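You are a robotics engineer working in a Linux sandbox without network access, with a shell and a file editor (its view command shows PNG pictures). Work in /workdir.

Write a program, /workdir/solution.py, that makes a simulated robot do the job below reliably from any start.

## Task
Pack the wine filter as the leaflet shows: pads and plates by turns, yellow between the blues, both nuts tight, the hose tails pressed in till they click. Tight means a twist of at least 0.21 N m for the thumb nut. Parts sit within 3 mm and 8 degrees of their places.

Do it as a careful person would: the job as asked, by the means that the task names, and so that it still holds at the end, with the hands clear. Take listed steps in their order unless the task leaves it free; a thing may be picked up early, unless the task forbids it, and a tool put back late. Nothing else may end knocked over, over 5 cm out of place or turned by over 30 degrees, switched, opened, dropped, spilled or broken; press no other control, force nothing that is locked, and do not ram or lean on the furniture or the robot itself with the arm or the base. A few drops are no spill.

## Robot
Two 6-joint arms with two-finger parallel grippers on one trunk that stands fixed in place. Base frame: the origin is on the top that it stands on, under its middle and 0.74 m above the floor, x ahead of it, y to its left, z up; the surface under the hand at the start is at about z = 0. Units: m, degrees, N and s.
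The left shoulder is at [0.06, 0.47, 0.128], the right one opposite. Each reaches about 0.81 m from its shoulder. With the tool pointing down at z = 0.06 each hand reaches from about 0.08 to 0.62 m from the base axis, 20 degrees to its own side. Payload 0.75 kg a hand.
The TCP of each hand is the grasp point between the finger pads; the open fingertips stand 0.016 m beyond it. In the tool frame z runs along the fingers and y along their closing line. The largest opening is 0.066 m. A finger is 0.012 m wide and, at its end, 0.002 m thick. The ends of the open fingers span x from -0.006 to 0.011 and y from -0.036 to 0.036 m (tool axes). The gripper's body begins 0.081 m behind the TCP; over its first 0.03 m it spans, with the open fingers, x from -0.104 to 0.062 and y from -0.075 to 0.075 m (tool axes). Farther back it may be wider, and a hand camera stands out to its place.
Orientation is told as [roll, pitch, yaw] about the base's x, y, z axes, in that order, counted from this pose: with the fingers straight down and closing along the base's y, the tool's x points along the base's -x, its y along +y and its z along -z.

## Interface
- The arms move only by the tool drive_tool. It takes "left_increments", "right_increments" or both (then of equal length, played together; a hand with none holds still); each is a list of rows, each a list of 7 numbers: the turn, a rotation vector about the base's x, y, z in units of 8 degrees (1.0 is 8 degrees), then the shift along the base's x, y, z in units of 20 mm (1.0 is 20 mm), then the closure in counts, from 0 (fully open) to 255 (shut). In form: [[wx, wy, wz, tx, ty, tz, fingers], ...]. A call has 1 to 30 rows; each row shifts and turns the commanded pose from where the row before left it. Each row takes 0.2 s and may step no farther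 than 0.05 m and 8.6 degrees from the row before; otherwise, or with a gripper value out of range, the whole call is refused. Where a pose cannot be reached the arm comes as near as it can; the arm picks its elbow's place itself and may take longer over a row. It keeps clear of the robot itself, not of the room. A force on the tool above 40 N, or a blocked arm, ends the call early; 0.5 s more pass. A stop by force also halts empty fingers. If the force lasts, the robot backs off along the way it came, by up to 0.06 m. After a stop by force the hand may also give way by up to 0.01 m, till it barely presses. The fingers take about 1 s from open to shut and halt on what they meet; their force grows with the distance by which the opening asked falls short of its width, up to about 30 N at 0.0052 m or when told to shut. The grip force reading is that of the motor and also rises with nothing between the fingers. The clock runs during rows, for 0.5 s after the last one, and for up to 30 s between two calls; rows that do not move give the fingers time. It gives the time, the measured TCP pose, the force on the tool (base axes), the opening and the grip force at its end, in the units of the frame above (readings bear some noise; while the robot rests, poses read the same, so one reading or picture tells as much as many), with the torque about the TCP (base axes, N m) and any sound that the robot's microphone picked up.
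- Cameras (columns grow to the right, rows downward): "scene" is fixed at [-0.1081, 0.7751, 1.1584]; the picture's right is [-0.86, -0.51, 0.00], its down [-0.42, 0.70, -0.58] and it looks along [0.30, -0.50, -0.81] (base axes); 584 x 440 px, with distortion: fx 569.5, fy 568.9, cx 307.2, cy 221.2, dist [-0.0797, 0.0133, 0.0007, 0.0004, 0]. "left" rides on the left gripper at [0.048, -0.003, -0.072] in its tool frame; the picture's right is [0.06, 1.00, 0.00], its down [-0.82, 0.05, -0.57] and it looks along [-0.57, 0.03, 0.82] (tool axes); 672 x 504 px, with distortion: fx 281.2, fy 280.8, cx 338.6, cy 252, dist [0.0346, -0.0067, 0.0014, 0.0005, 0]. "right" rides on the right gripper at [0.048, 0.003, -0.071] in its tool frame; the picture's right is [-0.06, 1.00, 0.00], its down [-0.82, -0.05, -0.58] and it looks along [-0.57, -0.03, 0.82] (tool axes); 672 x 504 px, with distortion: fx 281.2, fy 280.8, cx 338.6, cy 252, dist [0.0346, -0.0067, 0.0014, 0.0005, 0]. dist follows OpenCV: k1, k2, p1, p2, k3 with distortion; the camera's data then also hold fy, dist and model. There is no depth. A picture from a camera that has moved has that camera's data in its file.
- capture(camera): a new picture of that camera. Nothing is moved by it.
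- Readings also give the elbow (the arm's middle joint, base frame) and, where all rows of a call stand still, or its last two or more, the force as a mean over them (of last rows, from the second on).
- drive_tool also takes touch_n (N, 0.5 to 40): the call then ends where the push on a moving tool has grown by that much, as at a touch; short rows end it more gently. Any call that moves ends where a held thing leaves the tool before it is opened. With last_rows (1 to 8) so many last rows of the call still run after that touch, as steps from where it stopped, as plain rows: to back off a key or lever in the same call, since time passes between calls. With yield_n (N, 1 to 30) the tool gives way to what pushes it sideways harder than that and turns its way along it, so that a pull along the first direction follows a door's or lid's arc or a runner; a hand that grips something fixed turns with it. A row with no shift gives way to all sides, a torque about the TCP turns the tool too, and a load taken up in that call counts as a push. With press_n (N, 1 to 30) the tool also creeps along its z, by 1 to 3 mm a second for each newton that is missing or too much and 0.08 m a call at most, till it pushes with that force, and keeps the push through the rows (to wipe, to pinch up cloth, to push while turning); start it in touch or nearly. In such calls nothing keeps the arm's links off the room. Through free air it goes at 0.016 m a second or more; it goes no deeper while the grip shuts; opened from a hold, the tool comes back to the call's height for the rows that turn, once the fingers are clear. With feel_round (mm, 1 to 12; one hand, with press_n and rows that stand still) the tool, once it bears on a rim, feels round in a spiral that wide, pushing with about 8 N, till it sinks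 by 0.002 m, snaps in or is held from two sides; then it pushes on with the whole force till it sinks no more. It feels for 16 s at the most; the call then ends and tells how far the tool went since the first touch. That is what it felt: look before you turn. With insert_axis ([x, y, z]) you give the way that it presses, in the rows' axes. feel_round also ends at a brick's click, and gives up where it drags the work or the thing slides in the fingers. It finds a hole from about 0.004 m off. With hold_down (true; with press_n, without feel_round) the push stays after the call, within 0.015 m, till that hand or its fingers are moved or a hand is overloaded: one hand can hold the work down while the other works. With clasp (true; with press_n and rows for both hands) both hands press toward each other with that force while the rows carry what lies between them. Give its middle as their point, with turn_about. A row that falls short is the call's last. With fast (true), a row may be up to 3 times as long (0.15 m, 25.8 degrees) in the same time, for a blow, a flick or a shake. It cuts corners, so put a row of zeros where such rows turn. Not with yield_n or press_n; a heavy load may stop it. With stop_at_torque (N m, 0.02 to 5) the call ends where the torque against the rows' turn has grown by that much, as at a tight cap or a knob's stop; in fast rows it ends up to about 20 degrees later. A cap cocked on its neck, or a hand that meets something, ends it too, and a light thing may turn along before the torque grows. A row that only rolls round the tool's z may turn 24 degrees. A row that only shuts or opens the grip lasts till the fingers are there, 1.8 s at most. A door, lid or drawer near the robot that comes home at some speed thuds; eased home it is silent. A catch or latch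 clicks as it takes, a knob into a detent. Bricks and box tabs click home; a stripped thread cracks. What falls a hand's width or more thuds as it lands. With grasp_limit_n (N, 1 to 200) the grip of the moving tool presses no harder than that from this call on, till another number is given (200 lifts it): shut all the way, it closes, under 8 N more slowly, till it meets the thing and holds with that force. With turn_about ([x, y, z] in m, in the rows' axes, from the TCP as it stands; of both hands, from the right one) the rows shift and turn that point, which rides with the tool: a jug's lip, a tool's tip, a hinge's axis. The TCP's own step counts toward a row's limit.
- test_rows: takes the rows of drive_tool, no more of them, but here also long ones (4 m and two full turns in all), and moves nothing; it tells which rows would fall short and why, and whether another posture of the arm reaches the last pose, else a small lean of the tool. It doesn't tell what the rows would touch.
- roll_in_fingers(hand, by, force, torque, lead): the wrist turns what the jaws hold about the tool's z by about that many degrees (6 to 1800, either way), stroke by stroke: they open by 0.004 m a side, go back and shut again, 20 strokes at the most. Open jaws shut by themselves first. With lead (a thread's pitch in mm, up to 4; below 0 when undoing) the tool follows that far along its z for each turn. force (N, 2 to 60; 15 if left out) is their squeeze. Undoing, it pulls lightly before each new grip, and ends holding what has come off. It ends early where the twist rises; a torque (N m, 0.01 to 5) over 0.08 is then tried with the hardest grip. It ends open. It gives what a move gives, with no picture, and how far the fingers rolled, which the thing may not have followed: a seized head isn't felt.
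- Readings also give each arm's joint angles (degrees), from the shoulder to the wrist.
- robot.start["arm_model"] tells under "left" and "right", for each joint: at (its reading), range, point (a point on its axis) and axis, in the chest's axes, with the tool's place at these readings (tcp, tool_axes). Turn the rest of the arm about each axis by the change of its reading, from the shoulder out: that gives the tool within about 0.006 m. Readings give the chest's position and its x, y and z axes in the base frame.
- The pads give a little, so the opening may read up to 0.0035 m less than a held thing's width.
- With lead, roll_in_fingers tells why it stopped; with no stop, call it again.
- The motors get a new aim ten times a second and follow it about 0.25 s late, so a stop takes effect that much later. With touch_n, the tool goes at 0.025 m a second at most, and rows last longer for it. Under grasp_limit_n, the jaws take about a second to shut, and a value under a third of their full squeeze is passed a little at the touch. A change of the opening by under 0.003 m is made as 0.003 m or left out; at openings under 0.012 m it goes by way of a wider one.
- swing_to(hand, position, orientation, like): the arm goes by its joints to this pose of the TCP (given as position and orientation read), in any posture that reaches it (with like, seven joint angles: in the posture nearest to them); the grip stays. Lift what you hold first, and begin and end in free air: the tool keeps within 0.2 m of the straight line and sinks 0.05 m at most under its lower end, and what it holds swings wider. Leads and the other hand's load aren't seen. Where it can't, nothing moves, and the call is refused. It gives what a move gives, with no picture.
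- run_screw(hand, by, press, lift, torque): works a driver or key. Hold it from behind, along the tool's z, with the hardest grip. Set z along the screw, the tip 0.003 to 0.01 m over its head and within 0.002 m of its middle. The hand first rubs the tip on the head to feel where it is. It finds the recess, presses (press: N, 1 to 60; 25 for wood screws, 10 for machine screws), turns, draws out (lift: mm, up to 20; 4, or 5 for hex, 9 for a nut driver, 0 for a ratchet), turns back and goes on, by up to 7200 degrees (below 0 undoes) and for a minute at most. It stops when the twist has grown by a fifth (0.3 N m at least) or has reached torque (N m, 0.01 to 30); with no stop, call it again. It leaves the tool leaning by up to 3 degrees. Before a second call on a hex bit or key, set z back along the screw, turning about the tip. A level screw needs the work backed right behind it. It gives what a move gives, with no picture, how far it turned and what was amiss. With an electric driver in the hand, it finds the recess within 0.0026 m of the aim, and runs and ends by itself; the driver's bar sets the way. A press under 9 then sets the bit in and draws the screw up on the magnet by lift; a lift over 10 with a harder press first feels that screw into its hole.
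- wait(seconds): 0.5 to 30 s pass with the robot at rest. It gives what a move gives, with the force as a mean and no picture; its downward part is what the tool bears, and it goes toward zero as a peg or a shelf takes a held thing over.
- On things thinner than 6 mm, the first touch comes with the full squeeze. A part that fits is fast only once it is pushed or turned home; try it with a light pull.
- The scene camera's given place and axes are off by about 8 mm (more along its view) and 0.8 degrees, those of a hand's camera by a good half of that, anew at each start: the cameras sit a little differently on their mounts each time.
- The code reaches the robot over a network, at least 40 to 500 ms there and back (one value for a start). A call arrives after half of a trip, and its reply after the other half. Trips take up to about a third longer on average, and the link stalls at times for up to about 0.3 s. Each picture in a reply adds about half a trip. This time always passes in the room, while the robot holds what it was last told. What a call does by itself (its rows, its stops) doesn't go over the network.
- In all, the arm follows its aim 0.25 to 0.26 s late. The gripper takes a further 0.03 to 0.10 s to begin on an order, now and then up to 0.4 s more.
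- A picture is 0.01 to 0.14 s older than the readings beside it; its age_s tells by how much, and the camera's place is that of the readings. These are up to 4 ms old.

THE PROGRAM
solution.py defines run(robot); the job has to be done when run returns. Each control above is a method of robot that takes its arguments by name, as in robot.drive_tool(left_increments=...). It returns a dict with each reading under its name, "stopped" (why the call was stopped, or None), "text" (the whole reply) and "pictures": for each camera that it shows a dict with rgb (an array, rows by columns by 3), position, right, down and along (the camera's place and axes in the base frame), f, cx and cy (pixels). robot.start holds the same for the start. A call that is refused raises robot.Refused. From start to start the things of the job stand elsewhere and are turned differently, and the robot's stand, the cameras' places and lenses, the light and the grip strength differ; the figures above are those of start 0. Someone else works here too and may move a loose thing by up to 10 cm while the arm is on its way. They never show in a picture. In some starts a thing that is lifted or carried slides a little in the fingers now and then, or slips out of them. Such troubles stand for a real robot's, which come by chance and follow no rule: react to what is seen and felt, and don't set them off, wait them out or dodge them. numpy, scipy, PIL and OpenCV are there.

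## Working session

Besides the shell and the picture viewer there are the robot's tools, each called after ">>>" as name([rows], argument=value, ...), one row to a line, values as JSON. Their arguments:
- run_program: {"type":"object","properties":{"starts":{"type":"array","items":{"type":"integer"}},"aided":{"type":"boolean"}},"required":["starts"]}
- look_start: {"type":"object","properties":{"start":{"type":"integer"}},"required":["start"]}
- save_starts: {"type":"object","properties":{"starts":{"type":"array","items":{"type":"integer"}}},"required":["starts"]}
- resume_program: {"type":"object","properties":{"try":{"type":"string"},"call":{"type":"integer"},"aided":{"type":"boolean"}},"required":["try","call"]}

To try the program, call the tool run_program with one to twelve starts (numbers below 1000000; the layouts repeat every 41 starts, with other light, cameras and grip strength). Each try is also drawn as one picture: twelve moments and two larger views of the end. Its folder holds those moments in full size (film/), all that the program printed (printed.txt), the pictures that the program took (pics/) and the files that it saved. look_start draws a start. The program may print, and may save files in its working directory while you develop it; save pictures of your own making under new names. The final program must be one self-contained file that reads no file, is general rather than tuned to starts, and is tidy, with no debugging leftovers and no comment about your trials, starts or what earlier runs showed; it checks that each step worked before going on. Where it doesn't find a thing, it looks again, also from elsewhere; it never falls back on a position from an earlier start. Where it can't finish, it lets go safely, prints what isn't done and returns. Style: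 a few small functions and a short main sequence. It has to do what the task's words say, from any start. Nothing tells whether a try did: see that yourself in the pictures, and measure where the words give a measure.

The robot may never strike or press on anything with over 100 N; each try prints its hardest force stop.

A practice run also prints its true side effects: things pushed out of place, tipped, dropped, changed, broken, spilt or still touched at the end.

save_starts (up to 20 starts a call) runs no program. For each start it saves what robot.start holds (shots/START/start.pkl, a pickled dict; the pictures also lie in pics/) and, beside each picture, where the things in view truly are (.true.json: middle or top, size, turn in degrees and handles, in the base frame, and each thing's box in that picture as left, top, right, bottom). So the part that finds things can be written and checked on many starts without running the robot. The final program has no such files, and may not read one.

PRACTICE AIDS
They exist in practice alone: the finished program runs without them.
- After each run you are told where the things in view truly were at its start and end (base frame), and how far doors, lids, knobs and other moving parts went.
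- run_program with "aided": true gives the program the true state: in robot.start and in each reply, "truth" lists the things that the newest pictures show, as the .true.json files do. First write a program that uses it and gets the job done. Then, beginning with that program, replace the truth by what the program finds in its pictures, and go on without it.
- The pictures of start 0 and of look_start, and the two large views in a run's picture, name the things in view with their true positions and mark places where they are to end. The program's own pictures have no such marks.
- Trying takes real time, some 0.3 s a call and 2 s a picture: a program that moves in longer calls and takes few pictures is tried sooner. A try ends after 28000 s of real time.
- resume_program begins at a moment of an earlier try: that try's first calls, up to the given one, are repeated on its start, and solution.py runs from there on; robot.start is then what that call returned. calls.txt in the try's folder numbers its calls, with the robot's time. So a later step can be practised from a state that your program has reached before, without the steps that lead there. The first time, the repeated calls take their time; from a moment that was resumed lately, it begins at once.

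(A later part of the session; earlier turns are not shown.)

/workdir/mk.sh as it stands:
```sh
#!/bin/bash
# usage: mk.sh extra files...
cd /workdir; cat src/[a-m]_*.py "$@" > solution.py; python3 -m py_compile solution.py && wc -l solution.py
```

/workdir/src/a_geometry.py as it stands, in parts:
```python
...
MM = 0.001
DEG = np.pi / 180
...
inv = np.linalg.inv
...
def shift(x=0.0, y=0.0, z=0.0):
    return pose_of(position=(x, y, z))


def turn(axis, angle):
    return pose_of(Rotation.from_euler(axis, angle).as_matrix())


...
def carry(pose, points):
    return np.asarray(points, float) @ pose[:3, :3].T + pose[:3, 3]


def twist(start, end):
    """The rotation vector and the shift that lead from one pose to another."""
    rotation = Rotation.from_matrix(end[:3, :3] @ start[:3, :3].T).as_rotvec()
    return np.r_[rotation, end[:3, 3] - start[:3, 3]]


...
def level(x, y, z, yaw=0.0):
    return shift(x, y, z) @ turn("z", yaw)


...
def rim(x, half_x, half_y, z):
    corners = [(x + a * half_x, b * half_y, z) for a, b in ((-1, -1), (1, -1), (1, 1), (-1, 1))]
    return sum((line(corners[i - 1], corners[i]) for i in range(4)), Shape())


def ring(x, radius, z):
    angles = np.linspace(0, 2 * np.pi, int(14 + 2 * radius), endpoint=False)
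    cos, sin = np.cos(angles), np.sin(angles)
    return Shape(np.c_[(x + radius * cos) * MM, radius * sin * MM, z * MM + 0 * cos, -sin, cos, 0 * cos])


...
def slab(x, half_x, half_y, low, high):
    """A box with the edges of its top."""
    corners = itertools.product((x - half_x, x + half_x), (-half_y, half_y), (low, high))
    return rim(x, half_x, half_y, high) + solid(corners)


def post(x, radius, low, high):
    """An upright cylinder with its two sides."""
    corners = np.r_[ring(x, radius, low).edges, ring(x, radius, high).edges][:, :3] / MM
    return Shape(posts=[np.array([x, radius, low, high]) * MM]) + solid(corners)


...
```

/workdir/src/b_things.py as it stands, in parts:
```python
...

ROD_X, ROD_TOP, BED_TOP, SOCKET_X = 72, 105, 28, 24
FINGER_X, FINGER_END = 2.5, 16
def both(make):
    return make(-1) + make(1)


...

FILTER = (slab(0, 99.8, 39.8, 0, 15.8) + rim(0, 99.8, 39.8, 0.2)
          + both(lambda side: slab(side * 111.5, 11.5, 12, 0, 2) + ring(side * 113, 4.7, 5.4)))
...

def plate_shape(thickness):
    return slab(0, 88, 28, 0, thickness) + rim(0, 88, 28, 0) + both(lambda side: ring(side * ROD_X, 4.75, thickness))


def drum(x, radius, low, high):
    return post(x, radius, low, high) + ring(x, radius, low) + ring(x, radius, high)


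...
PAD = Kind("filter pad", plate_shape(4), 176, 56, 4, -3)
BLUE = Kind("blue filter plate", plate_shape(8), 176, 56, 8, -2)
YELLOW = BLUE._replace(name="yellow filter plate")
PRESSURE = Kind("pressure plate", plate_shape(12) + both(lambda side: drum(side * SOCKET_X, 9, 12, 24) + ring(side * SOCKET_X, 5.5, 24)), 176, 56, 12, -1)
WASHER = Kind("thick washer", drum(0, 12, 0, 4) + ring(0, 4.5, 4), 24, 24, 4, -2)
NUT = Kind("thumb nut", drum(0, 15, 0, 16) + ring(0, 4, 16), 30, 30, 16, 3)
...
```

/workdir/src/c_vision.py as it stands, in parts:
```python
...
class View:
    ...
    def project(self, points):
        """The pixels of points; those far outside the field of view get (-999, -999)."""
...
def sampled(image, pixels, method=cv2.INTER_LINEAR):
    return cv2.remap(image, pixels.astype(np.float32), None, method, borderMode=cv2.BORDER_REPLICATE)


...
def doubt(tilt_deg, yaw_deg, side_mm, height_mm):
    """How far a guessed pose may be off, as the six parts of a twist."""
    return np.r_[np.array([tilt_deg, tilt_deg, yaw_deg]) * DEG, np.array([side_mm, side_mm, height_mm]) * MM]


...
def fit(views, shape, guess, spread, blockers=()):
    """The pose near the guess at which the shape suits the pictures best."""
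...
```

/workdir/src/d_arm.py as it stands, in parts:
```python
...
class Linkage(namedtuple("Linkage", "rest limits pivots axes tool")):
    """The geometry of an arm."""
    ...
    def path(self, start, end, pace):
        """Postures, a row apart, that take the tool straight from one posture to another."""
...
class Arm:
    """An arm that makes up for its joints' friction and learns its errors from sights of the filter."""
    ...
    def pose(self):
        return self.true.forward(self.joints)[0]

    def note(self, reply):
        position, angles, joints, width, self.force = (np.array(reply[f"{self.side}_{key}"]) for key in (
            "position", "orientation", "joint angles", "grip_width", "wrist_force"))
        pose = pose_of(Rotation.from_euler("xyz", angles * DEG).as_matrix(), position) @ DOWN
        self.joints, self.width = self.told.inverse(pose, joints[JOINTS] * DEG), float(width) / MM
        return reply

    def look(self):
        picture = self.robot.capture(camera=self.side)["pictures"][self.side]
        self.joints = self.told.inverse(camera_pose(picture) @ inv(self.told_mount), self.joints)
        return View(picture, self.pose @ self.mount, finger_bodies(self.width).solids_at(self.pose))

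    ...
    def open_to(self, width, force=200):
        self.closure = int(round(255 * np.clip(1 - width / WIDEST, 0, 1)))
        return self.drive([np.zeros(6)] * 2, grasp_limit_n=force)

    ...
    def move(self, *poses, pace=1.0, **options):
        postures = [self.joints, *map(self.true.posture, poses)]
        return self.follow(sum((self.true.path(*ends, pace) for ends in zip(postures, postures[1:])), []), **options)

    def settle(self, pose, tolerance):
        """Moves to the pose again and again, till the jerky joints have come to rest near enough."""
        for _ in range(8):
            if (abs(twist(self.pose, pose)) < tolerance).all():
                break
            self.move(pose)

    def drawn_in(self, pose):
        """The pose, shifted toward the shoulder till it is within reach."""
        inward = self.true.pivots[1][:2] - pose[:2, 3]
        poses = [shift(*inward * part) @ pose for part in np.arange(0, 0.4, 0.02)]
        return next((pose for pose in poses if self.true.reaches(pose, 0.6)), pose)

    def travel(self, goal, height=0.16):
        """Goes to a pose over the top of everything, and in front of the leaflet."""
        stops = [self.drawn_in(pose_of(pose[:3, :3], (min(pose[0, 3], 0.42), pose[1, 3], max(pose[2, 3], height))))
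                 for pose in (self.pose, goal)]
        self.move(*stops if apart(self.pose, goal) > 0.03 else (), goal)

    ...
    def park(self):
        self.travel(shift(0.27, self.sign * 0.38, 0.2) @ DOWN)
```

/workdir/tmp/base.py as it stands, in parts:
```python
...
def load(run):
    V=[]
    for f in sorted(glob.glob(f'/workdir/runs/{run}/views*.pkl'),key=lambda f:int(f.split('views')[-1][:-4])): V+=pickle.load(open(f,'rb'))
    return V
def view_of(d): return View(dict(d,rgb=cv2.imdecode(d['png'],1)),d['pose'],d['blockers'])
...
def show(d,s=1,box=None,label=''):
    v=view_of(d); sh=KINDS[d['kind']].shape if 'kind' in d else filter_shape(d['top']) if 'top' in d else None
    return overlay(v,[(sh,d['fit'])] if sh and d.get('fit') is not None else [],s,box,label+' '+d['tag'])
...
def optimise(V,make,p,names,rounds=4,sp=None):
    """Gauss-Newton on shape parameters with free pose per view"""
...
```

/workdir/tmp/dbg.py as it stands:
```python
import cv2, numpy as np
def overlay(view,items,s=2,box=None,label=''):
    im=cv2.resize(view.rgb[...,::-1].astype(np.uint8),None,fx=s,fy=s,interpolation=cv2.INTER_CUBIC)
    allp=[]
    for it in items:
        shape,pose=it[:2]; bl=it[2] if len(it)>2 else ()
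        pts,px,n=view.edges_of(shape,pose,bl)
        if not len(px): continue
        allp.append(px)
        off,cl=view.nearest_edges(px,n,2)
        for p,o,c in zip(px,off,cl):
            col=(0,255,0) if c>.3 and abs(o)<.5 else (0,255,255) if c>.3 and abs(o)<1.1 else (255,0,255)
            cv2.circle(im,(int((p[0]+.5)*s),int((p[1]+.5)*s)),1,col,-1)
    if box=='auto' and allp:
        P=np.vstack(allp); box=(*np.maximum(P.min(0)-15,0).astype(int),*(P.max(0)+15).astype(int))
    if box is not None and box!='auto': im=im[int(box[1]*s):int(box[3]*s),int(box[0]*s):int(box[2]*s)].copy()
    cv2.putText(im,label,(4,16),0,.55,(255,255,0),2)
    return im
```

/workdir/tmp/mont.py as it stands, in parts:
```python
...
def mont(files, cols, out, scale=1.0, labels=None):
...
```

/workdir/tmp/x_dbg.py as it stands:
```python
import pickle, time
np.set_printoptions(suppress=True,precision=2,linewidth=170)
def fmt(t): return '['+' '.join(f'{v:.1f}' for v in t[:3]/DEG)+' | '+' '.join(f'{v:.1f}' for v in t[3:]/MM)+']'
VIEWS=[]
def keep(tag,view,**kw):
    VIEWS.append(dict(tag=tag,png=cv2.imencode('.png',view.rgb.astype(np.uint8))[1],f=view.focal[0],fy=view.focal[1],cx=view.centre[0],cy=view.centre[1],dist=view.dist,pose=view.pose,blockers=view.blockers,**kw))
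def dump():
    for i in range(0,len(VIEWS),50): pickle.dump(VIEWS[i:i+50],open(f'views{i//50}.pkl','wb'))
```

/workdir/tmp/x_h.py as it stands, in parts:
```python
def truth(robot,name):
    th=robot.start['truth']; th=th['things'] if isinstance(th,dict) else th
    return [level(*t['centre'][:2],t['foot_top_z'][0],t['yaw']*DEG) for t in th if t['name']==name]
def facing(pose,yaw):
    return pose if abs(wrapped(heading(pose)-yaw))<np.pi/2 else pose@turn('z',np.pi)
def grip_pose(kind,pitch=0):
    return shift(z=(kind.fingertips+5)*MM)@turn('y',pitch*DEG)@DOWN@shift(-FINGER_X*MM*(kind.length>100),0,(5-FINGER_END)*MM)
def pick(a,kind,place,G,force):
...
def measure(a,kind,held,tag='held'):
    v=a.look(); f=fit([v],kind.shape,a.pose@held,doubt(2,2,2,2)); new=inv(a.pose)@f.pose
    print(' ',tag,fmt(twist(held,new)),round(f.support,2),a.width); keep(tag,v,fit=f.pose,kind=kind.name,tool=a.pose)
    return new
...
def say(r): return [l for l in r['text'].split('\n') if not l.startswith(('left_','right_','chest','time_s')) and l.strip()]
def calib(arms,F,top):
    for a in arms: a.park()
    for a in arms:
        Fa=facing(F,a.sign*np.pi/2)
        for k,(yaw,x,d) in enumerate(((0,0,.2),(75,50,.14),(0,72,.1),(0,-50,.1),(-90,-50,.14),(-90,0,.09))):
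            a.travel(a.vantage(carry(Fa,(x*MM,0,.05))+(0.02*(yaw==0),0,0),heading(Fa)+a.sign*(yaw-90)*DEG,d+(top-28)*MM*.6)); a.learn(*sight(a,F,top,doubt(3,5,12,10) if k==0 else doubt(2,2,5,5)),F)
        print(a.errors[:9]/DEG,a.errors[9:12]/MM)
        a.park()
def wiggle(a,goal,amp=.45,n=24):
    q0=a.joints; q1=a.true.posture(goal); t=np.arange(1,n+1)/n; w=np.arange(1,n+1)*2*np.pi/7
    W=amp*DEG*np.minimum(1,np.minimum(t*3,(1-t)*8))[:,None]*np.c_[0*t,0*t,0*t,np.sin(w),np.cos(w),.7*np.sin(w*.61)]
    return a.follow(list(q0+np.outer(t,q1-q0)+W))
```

View /workdir/tmp/m0.png

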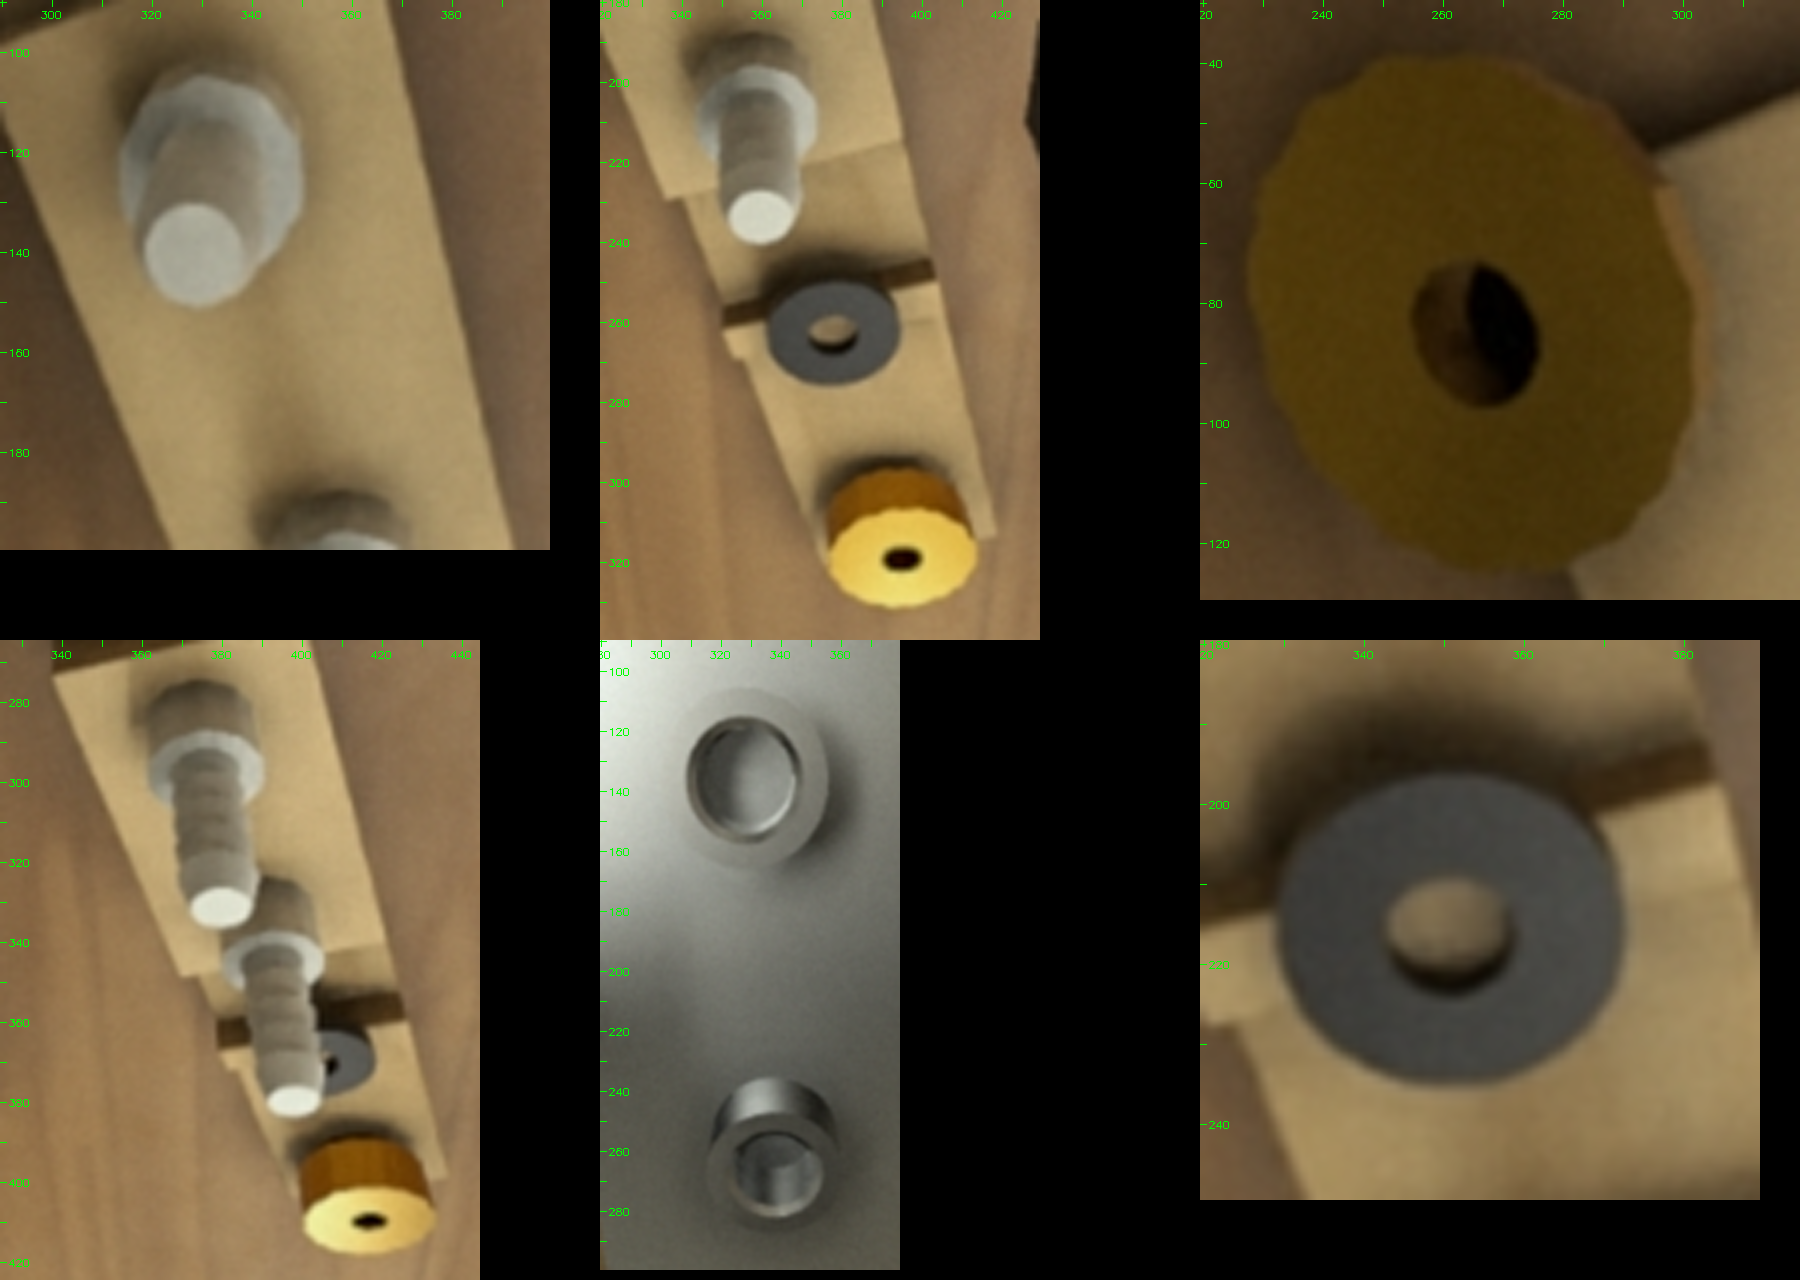

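```bash
cd /workdir && python3 - <<'E'
import re
p='src/b_things.py'; s=open(p).read()
s=s.replace("72, 105, 28, 24","72, 106.4, 30, 24")
a=s.index("FILTER = ("); b=s.index("def plate_shape")
s=s[:a]+'''FILTER = (slab(0, 99.7, 39.75, 0, 17.8) + rim(0, 99.7, 39.75, 1)
          + both(lambda side: slab(side * 111.2, 11.2, 12.3, 0, 3.1) + ring(side * 112.2, 4.65, 7)))


def filter_shape(top):
    rods = both(lambda side: post(side * ROD_X, 3.8, top, ROD_TOP - 1) + ring(side * ROD_X, 3, ROD_TOP))
    return FILTER + slab(0, 88, 28, 18, top) + rods


'''+s[b:]
s=s.replace("drum(side * SOCKET_X, 9, 12, 24) + ring(side * SOCKET_X, 5.5, 24)","drum(side * SOCKET_X, 9, 12, 24.3) + ring(side * SOCKET_X, 6.3, 24.3)")
open(p,'w').write(s)
E
cat > tmp/x_state.py <<'E'

def save_state(arms,name='state.pkl',**kw):
    pickle.dump(dict(arms=[{k:(tuple(v) if isinstance(v,Linkage) else v) for k,v in a.__dict__.items() if k!='robot'} for a in arms],**kw),open(name,'wb'))
def load_state(robot,path):
    S=pickle.load(open(path,'rb')) if isinstance(path,str) else pickle.loads(path); arms=[]
    for d in S['arms']:
        a=Arm.__new__(Arm); a.__dict__.update(d); a.told=Linkage(*a.told); a.true=Linkage(*a.true); a.robot=robot; arms.append(a)
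    r=robot.wait(seconds=.5)
    for a in arms: a.note(r)
    return arms,S
E
cat > tmp/x_e6.py <<'E'

def run(robot):
  try:
    import os; print('cwd',os.getcwd(),os.path.exists('/workdir/tmp/x_h.py'))
    L,R=arms=[Arm(robot,'left'),Arm(robot,'right')]; F=level(.325,.0395,0,91*DEG)
    calib(arms,F,30); top=30
    for kind,i in((PAD,0),(BLUE,0),(PAD,1),(YELLOW,0),(PAD,2),(BLUE,1),(PAD,3),(PRESSURE,0)):
        a=L if kind is PAD else R; print(kind.name)
        G=grip_pose(kind,10*(a is R)); Fa=facing(F,a.sign*np.pi/2)
        held=pick(a,kind,facing(truth(robot,kind.name)[i],a.sign*np.pi/2),G,15 if kind is PAD else 200)
        at=lambda z,o=(0,0):shift(o[0]*MM,o[1]*MM,z*MM)@Fa@inv(held)
        a.travel(at(122)); held=measure(a,kind,held,'hover')
        for n in range(5):
            a.move(at(113),pace=.2); a.settle(at(109.5),doubt(.8,.25,.5,1.5))
            rep=wiggle(a,at(96))
            v=a.look(); f=fit([v],kind.shape,a.pose@held,doubt(4,2,2,3)); h2=inv(a.pose)@f.pose
            ends=carry(f.pose,[[.072,0,0],[-.072,0,0]])[:,2]/MM
            print('  T','IN ' if ends.max()<104 else 'out',ends.round(0),fmt(twist(Fa,f.pose)),'slid',fmt(twist(held,h2)),a.force)
            held=h2
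            if ends.max()<104: break
        else: return
        r=a.move(at(top+9),pace=.3); print('  down',fmt(twist(Fa,a.pose@held)),a.force,r['stopped'])
        r=a.open_to(66); print(say(r))
        a.move(a.drawn_in(at(150))); measure(a,kind,inv(a.pose)@shift(z=top*MM)@Fa,'check'); top+=kind.thickness; a.park()
    save_state(arms,F=F,truth=robot.start['truth'])
  finally: dump()
E
./mk.sh tmp/x_dbg.py tmp/x_h.py tmp/x_state.py tmp/x_e6.py
```

```text
618 solution.py
```

>>> run_program(starts=[0], aided=true)

```text
start 0: the program ran to its end; ended at 413 s after 243 calls; force stops 0; side effects: none; picture: runs/012_start0/film.png
truly, at the start (base frame, m): filter pad middle [0.311, 0.392, 0.018], turned -110.0 degrees; blue filter plate middle [0.196, -0.267, 0.02], turned -83.0 degrees; filter pad middle [0.393, 0.363, 0.018], turned -110.0 degrees; yellow filter plate middle [0.369, -0.247, 0.02], turned -83.0 degrees; filter pad middle [0.474, 0.333, 0.018], turned -110.0 degrees; blue filter plate middle [0.282, -0.257, 0.02], turned -83.0 degrees; filter pad middle [0.556, 0.304, 0.018], turned -110.0 degrees; pressure plate middle [0.455, -0.236, 0.028], turned -83.0 degrees; thick washer middle [0.204, 0.088, 0.018], turned -75.0 degrees; thick washer middle [0.243, -0.059, 0.018], turned -75.0 degrees; thumb nut middle [0.189, 0.144, 0.016], turned -75.0 degrees; hose tail middle [0.217, 0.038, 0.033], turned -75.0 degrees; thumb nut middle [0.275, -0.123, 0.016], turned 164.0 degrees; hose tail middle [0.229, -0.009, 0.033], turned -75.0 degrees; fittings block middle [0.223, 0.015, 0.01], turned -75.0 degrees; plate rest middle [0.325, -0.252, 0.008], turned -83.0 degrees
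truly, at the end (base frame, m): blue filter plate middle [0.324, 0.038, 0.038], turned -89.0 degrees; filter pad middle [0.325, 0.039, 0.044], turned -89.0 degrees; yellow filter plate middle [0.325, 0.038, 0.05], turned -89.0 degrees; filter pad middle [0.325, 0.038, 0.056], turned -89.0 degrees; blue filter plate middle [0.326, 0.04, 0.062], turned -89.0 degrees; filter pad middle [0.325, 0.038, 0.068], turned -89.0 degrees; pressure plate middle [0.325, 0.038, 0.082], turned -89.0 degrees; thick washer middle [0.204, 0.088, 0.018], turned -75.0 degrees; thick washer middle [0.243, -0.059, 0.018], turned -75.0 degrees; thumb nut middle [0.189, 0.144, 0.016], turned -75.0 degrees; hose tail middle [0.217, 0.038, 0.033], turned -75.0 degrees; thumb nut middle [0.275, -0.123, 0.016], turned 164.0 degrees; hose tail middle [0.229, -0.009, 0.033], turned -75.0 degrees; plate rest middle [0.325, -0.252, 0.008], turned -83.0 degrees; pad rest middle [0.433, 0.348, 0.008], turned -110.0 degrees; fittings block middle [0.223, 0.015, 0.01], turned -75.0 degrees
1 | -0.5 -1.3 53.7] [1.6 3.5 1.8] None
["right joints allow a turn about the tool's z of: [20.0, -320.0]"]
  check [-0.2 -0.2 0.0 | -1.2 0.1 -0.8] 0.87 66.0
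filter pad
 look 80 [-0.1 -0.0 0.2 | 0.9 0.9 0.8] 0.97
 look 22 [0.0 -0.0 0.0 | -0.1 0.3 -0.3] 0.97
 at [-0.0 -0.0 -0.0 | -0.2 -0.2 0.8] [ 0.8 -0.6  3.6]
 width 55.199999999999996 14.2
  held [-0.1 0.1 -0.0 | -0.5 -0.2 0.0] 0.98 55.199999999999996
  hover [-0.4 0.1 -0.0 | -0.1 -0.0 -0.0] 0.93 55.199999999999996
  T IN  [93. 93.] [0.1 -0.3 0.5 | -0.6 1.8 92.6] slid [0.5 0.5 -0.0 | -0.2 0.0 -0.0] [ 2.1 -3.5  2.8]
  down [0.2 -0.1 0.0 | 0.6 0.7 66.0] [ 1.1 -0.5  3.7] None
["left joints allow a turn about the tool's z of: [320.0, -20.0]"]
  check [0.1 0.2 0.1 | 0.8 -0.2 -1.0] 0.94 66.0
blue filter plate
 look 80 [-0.2 -0.2 0.0 | -2.1 -0.0 -1.2] 0.94
 look 22 [-0.1 0.0 0.1 | -0.3 0.4 -0.0] 0.96
 at [0.2 -0.3 -0.0 | 0.3 0.5 -0.4] [0.3 0.9 3.3]
 width 55.0 29.9
  held [-0.1 -0.1 0.0 | -0.6 0.2 -0.4] 0.96 55.0
  hover [-0.0 -0.0 0.0 | -0.0 -0.0 0.0] 0.93 55.0
  T IN  [99. 99.] [0.2 -0.4 -0.1 | -0.2 0.6 99.0] slid [-0.0 -0.2 0.0 | -0.0 -0.0 -0.0] [ 7.9 12.2  1. ]
  down [-0.2 0.2 0.1 | -0.1 0.2 63.4] [0.  2.8 2.1] None
["right joints allow a turn about the tool's z of: [20.0, -320.0]"]
  check [-0.3 -0.3 0.1 | 0.1 0.8 -0.0] 0.88 66.0
filter pad
 look 80 [-0.1 -0.1 0.2 | 0.9 0.4 0.9] 0.97
 look 22 [0.0 -0.2 -0.0 | -0.3 0.1 -0.3] 0.97
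 at [-0.1 -0.1 -0.1 | 0.5 -0.1 0.6] [ 1.  -0.1  3.3]
 width 55.199999999999996 14.2
  held [-0.1 0.2 0.1 | -0.7 -0.5 -0.1] 0.92 55.199999999999996
  hover [-0.2 0.1 -0.0 | -0.2 -0.0 0.1] 0.93 55.199999999999996
  T IN  [94. 94.] [-0.2 -0.1 0.2 | -0.2 0.4 94.0] slid [0.3 -0.0 -0.0 | -0.0 0.0 -0.0] [ 3.1 -3.3  3.1]
  down [-0.2 0.1 0.0 | 0.8 0.2 78.1] [ 0.3 -0.8  3.6] None
["left joints allow a turn about the tool's z of: [320.0, -20.0]"]
  check [-0.1 0.3 0.0 | 0.7 -0.3 -0.6] 0.95 66.0
pressure plate
 look 80 [-0.2 -0.1 -0.1 | -2.3 -0.7 -1.8] 0.85
 look 22 [-0.3 0.0 0.0 | -0.5 0.3 0.1] 0.87
 at [-0.1 -0.1 0.2 | 0.3 -0.7 -0.9] [1.2 0.7 1.6]
 width 55.699999999999996 29.9
  held [-0.2 -0.4 -0.1 | 0.1 0.3 -0.1] 0.85 55.699999999999996
  hover [-0.1 0.0 -0.0 | 0.0 0.0 -0.0] 0.83 55.699999999999996
  T IN  [96. 96.] [0.1 0.0 0.0 | -0.2 0.1 95.9] slid [0.0 -0.1 0.0 | -0.0 -0.0 -0.0] [-1.7 -1.2 -1.1]
  down [-0.0 -0.0 -0.1 | 0.2 -0.4 83.6] [ 0.6  1.4 -0.1] None
["right joints allow a turn about the tool's z of: [20.0, -320.0]"]
  check [-0.3 -0.3 0.1 | -1.4 0.6 -0.0] 0.79 65.60000000000001
```

```bash
cd /workdir; head -30 runs/012_start0/printed.txt; tail -3 runs/012_start0/calls.txt; ls runs/012_start0
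```

```text
cwd /workdir/runs/012_start0 True
left cal [-0.4 1.1 0.7 | -5.0 -1.0 -0.6] 0.77
left cal [0.0 0.1 0.0 | -0.2 1.5 1.3] 0.87
left cal [-0.2 0.3 -0.0 | 0.2 -0.1 0.3] 0.82
left cal [-0.1 0.1 -0.0 | -0.1 0.4 -0.0] 0.78
left cal [0.1 0.3 -0.1 | -0.2 0.1 0.3] 0.86
left cal [0.1 0.2 -0.1 | 0.1 0.1 0.0] 0.84
[ 0.26 -0.02 -0.03 -1.45 -0.61 -0.43 -0.35  0.23  0.03] [ 0.42 -0.36  0.04]
right cal [-1.2 2.2 -0.3 | -3.8 -14.5 -1.6] 0.81
right cal [-0.2 0.4 0.1 | -1.6 -0.5 0.4] 0.85
right cal [-0.2 -0.2 -0.1 | -0.2 0.0 -1.1] 0.84
right cal [0.1 0.0 0.1 | -0.4 0.7 -0.0] 0.71
right cal [-0.2 0.4 0.0 | -0.4 -0.0 0.9] 0.85
right cal [-0.2 0.2 -0.0 | -0.3 0.6 0.4] 0.88
[ 0.31  0.11  0.38 -1.3  -2.65 -0.19 -0.13  0.13 -0.01] [ 0.56 -0.05 -0.13]
filter pad
 look 80 [0.1 -0.0 0.1 | 0.1 1.2 0.6] 0.97
 look 22 [-0.0 -0.1 0.0 | -0.4 -0.1 -0.4] 0.97
 at [0.1 0.2 -0.2 | -0.0 0.1 -0.7] [ 1.4 -1.2  3.8]
 width 55.199999999999996 14.7
  held [-0.2 -0.0 0.1 | -0.8 -0.3 0.0] 0.98 55.199999999999996
  hover [-0.1 0.0 0.0 | 0.0 -0.0 -0.0] 0.93 55.199999999999996
  T IN  [95. 94.] [0.4 -0.2 -0.0 | -1.1 2.0 94.4] slid [0.3 0.0 -0.0 | -0.2 0.0 0.0] [-2.2  3.5  1.7]
  down [-0.1 0.1 0.0 | 0.6 0.3 40.3] [ 0.2 -1.7  2.9] None
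["left joints allow a turn about the tool's z of: [320.0, -20.0]"]
  check [-0.2 0.6 0.1 | 0.6 -0.2 -0.7] 0.91 66.0
blue filter plate
 look 80 [-0.3 -0.3 0.1 | -1.9 -0.2 -1.1] 0.93
 look 22 [-0.1 -0.2 0.1 | -0.6 0.5 0.2] 0.97
 at [-0.1 0.2 0.1 | -0.3 -0.5 0.0] [-0.1 -0.1  3.5]
241 408.1 s drive_tool
242 408.1 s capture
243 413.1 s drive_tool
calls.txt
film
film.png
pics
printed.txt
solution.py
state.pkl
views0.pkl
views1.pkl
```

```bash
cd /workdir && cat > tmp/x_e7.py <<'E'

def run(robot):
  try:
    (L,R),S=load_state(robot,'/workdir/runs/012_start0/state.pkl'); F=S['F']; robot.start['truth']=S['truth']; arms=L,R
    for a,i in((L,0),(R,1)):
        kind=WASHER; print(kind.name,a.side)
        G=grip_pose(kind); goal=facing(facing(F,a.sign*np.pi/2)@shift(ROD_X*MM)@turn('z',np.pi/2),0)
        held=pick(a,kind,facing(truth(robot,kind.name)[i]@turn('z',np.pi/2),0),G,200)
        at=lambda z:shift(z=z*MM)@goal@inv(held)
        a.travel(at(140)); held=measure(a,kind,held,'high')
        a.travel(at(120)); held=measure(a,kind,held,'hover')
        for n in range(5):
            a.move(at(113),pace=.2); a.settle(at(109.5),doubt(1,3,.5,1.5)); measure(a,kind,held,'over')
            rep=wiggle(a,at(96))
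            h2=measure(a,kind,held,'dipped'); e=twist(goal,a.pose@h2)
            print('  T',fmt(e),a.force); held=h2
            if e[5]<.103: break
        else: return
        r=a.move(at(88),pace=.3); print('  down',fmt(twist(goal,a.pose@held)),a.force,r['stopped'])
        r=a.open_to(36); print(say(r))
        a.move(at(125)); measure(a,kind,inv(a.pose)@shift(z=82*MM)@goal,'check'); a.park()
    a=L; kind=NUT; print(kind.name)
    G=grip_pose(kind); goal=facing(facing(F,a.sign*np.pi/2)@shift(ROD_X*MM)@turn('z',np.pi/2),0)
    held=pick(a,kind,level(*truth(robot,kind.name)[0][:3,3],0.2),G,200)
    a.travel(at(122)); held=measure(a,kind,held,'hover'); print(fmt(twist(inv(G),held)))
    a.move(at(113),pace=.2); a.settle(at(109.5),doubt(1,3,.4,1.5)); measure(a,kind,held,'over')
    save_state(arms,F=F,truth=S['truth'],held=held,goal=goal)
  finally: dump()
E
./mk.sh tmp/x_dbg.py tmp/x_h.py tmp/x_state.py tmp/x_e7.py
```

```text
620 solution.py
```

>>> resume_program(try="012_start0", call=243, aided=true)

```text
start 0: the program ran to its end; ended at 518 s after 84 calls; force stops 0; side effects: wf nut0 is still touched; picture: runs/013_start0/film.png
truly, at the start (base frame, m): filter pad middle [0.311, 0.392, 0.018], turned -110.0 degrees; blue filter plate middle [0.196, -0.267, 0.02], turned -83.0 degrees; filter pad middle [0.393, 0.363, 0.018], turned -110.0 degrees; yellow filter plate middle [0.369, -0.247, 0.02], turned -83.0 degrees; filter pad middle [0.474, 0.333, 0.018], turned -110.0 degrees; blue filter plate middle [0.282, -0.257, 0.02], turned -83.0 degrees; filter pad middle [0.556, 0.304, 0.018], turned -110.0 degrees; pressure plate middle [0.455, -0.236, 0.028], turned -83.0 degrees; thick washer middle [0.204, 0.088, 0.018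], turned -75.0 degrees; thick washer middle [0.243, -0.059, 0.018], turned -75.0 degrees; thumb nut middle [0.189, 0.144, 0.016], turned -75.0 degrees; hose tail middle [0.217, 0.038, 0.033], turned -75.0 degrees; thumb nut middle [0.275, -0.123, 0.016], turned 164.0 degrees; hose tail middle [0.229, -0.009, 0.033], turned -75.0 degrees; fittings block middle [0.223, 0.015, 0.01], turned -75.0 degrees; plate rest middle [0.325, -0.252, 0.008], turned -83.0 degrees
truly, at the end (base frame, m): blue filter plate middle [0.324, 0.038, 0.038], turned -89.0 degrees; filter pad middle [0.325, 0.039, 0.044], turned -89.0 degrees; yellow filter plate middle [0.325, 0.038, 0.05], turned -89.0 degrees; filter pad middle [0.325, 0.038, 0.056], turned -89.0 degrees; blue filter plate middle [0.326, 0.04, 0.062], turned -89.0 degrees; filter pad middle [0.325, 0.038, 0.068], turned -89.0 degrees; pressure plate middle [0.325, 0.038, 0.082], turned -89.0 degrees; thick washer middle [0.324, 0.111, 0.084], turned -89.0 degrees; thick washer middle [0.326, -0.034, 0.084], turned -89.0 degrees; thumb nut middle [0.321, 0.111, 0.12], turned -85.0 degrees; hose tail middle [0.217, 0.038, 0.033], turned -75.0 degrees; thumb nut middle [0.275, -0.123, 0.016], turned 164.0 degrees; hose tail middle [0.229, -0.009, 0.033], turned -75.0 degrees; fittings block middle [0.223, 0.015, 0.01], turned -75.0 degrees; plate rest middle [0.325, -0.252, 0.008], turned -83.0 degrees; pad rest middle [0.433, 0.348, 0.008], turned -110.0 degrees
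thick washer left
 look 80 [0.0 -0.1 0.0 | 0.2 0.8 -1.5] 0.72
 look 22 [-0.0 -0.2 -0.0 | 0.1 0.0 1.2] 0.82
 at [0.0 -0.2 -0.3 | 0.2 -0.7 0.3] [ 4.7 -8.2 -1.3]
 width 22.9 29.6
  held [-0.1 -0.1 0.0 | 0.1 -1.1 -0.2] 0.85 22.9
  high [0.1 -0.2 0.0 | -0.0 0.0 0.0] 0.81 22.9
  hover [-0.1 -0.2 -0.0 | -0.0 0.0 0.0] 0.79 22.9
  over [-0.4 0.3 -0.0 | -0.0 -0.0 0.0] 0.76 22.9
  dipped [-0.1 -0.0 -0.0 | 0.0 -0.0 -0.0] 0.76 22.9
  T [0.3 0.5 0.0 | 0.2 0.3 96.7] [-1.   0.6  2.7]
  down [-0.1 -0.3 -0.1 | 1.3 -0.1 88.9] [ 0.9 -0.9  3.3] None
["left joints allow a turn about the tool's z of: [230.0, -120.0]"]
  check [0.2 -0.1 0.0 | -1.1 -0.1 0.3] 0.75 35.9
thick washer right
 look 80 [0.0 -0.1 -0.0 | -0.2 1.1 -0.8] 0.74
 look 22 [-0.0 -0.1 -0.0 | -0.8 0.5 0.8] 0.83
 at [-0.1 0.0 0.1 | -0.1 -0.0 -0.6] [-0.3  0.3  2.4]
 width 22.9 30.2
  held [-0.0 0.0 -0.0 | 0.2 -1.6 -0.5] 0.93 22.9
  high [0.1 -0.2 0.0 | -0.1 -0.0 0.2] 0.89 22.9
  hover [0.0 -0.0 0.0 | -0.1 -0.0 0.1] 0.85 22.9
  over [-0.1 0.1 -0.0 | 0.1 -0.0 -0.1] 0.83 22.9
  dipped [-0.0 0.2 -0.0 | 0.1 0.0 -0.3] 0.78 22.9
  T [-0.4 0.1 0.3 | -0.5 0.1 92.8] [2.5 3.  3. ]
  down [0.2 -0.1 0.2 | 0.3 -0.4 88.3] [ 8.1 13.3  0.2] None
["right joints allow a turn about the tool's z of: [110.0, -230.0]"]
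  check [0.2 -0.2 -0.0 | -0.4 -0.4 0.1] 0.76 35.9
thumb nut
 look 80 [-0.0 -0.3 -0.0 | 0.9 0.8 -1.8] 0.71
 look 22 [0.1 -0.1 -0.0 | -0.3 0.2 0.9] 0.61
 at [-0.5 -0.0 -0.0 | 0.6 -0.4 -0.3] [ 1.4 -1.   3.3]
 width 29.0 30.3
  held [0.1 -1.0 0.0 | -0.7 -0.1 -0.0] 0.57 29.0
  hover [-0.6 -1.9 -0.0 | -1.5 0.1 1.4] 0.53 29.0
[-0.8 -3.0 0.1 | -1.8 0.0 -0.1]
  over [-0.1 -1.1 0.0 | -0.8 -0.0 0.7] 0.54 29.0
```

```bash
cd /workdir; cat > tmp/v5.py <<'E'
exec(open('tmp/base.py').read())
V=load('013_start0'); print([(i,d['tag']) for i,d in enumerate(V)])
mont([show(V[i],3,(240,110,440,290)) for i in (0,1,2,3,5,7,16,17,18,19,20,13)],3,'tmp/m0.png',.85)
E
python3 tmp/v5.py
```

```text
[(0, 'look80'), (1, 'look22'), (2, 'held'), (3, 'high'), (4, 'hover'), (5, 'over'), (6, 'dipped'), (7, 'check'), (8, 'look80'), (9, 'look22'), (10, 'held'), (11, 'high'), (12, 'hover'), (13, 'over'), (14, 'dipped'), (15, 'check'), (16, 'look80'), (17, 'look22'), (18, 'held'), (19, 'hover'), (20, 'over')]
```

View /workdir/tmp/m0.png

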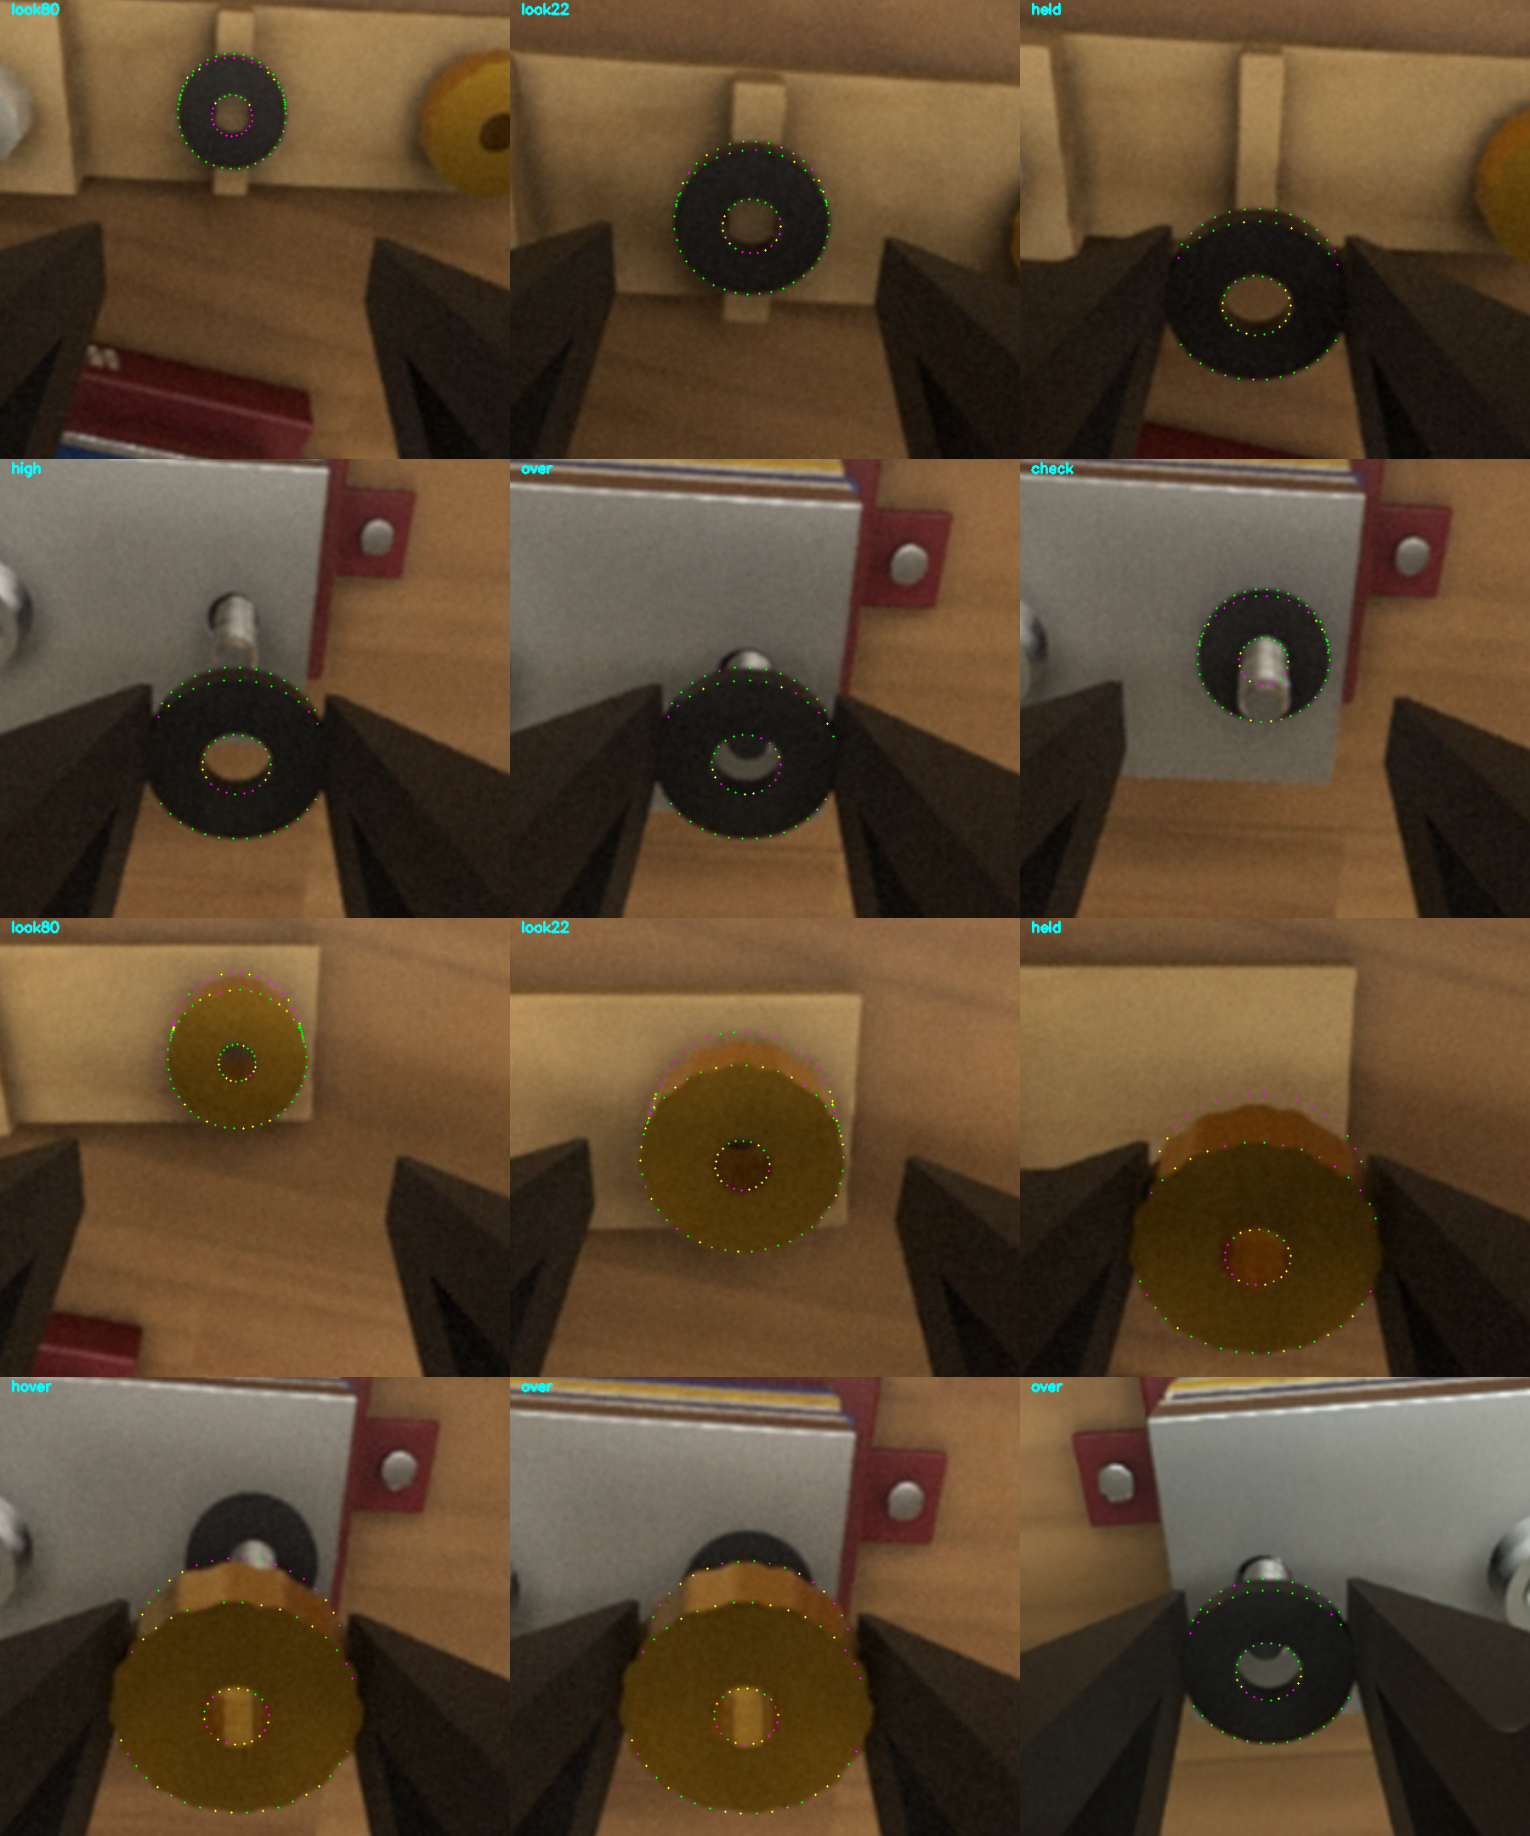

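```bash
cd /workdir && cat > tmp/v5.py <<'E'
exec(open('tmp/base.py').read())
V=load('013_start0')
W=[V[i] for i in (0,1,2,3,4,8,9,10,11,12)]
p,P=optimise(W,lambda ro,ri:drum(0,ro,0,4)+ring(0,ri,4)+ring(0,ri,0)[:0] if 0 else drum(0,ro,0,4)+ring(0,ri,4),dict(ro=11.95,ri=4.2),['ri'],3,doubt(.1,1,2,2))
for d,q in zip(W,P): print(d['tag'],q[:3,3]/MM, (inv(d['tool'])@q)[:3,3]/MM if 'tool' in d else '')
N=V[16:21]
for d in N: d['fit']=level(*carry(d['fit'],(0,0,.016)))@shift(z=-.016)
mk=lambda ro,ri,lo:drum(0,ro,lo,16)+ring(0,ri,16)
p,P=optimise(N,mk,dict(ro=14.8,ri=4.2,lo=4.1),['ri','lo'],4,doubt(.1,1,2,2))
for d,q in zip(N,P): print(d['tag'],q[:3,3]/MM, (inv(d['tool'])@q)[:3,3]/MM if 'tool' in d else '')
# radial profile of the nut
v=view_of(N[3]); T=P[3]
ang=np.linspace(0,2*np.pi,720); r=np.linspace(12,17,200)
pts=np.stack([np.outer(r,np.cos(ang)),np.outer(r,np.sin(ang)),np.full((200,720),16.)],-1)*MM
ims=[sampled(view_of(d).rgb,view_of(d).project(carry(T,pts)))[...,::-1].clip(0,127).astype(np.uint8)*2 for d,T in zip(N,P)]
log=dict(pickle.load(open('runs/004_start0/log.pkl','rb')))
mont(ims[:4],1,'tmp/m0.png')
E
python3 tmp/v5.py
```

```text
0.718 {'ri': 4.4}
0.787 {'ri': 4.53}
0.827 {'ri': 4.6}
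sd [0.04]
look80 [204.12  88.81  14.91] 
look22 [204.13  88.79  16.28] 
held [203.55  88.81  65.71] [-0.08 -0.28 13.68]
high [324.07 112.12 137.26] [-0.15 -0.29 13.79]
hover [324.01 110.87 123.  ] [-0.19 -0.28 13.86]
look80 [242.69 -57.91  15.77] 
look22 [241.83 -57.46  16.66] 
held [243.46 -57.93  67.71] [-1.05 -0.07 10.53]
high [326.46 -34.08 142.94] [-1.13 -0.09 10.72]
hover [326.27 -29.27 116.46] [-1.19 -0.11 10.82]
0.718 {'ri': 4.24, 'lo': 4.19}
0.721 {'ri': 4.25, 'lo': 4.23}
0.725 {'ri': 4.25, 'lo': 4.25}
0.726 {'ri': 4.26, 'lo': 4.25}
sd [0.05 0.28]
look80 [189.19 144.7    8.17] 
look22 [189.18 144.97   8.14] 
held [187.88 144.99  58.76] [ 0.55 -0.2  16.46]
hover [324.93 109.31 121.42] [ 0.09 -0.2  16.61]
over [322.24 111.76 111.6 ] [-0.55 -0.07 17.01]
```

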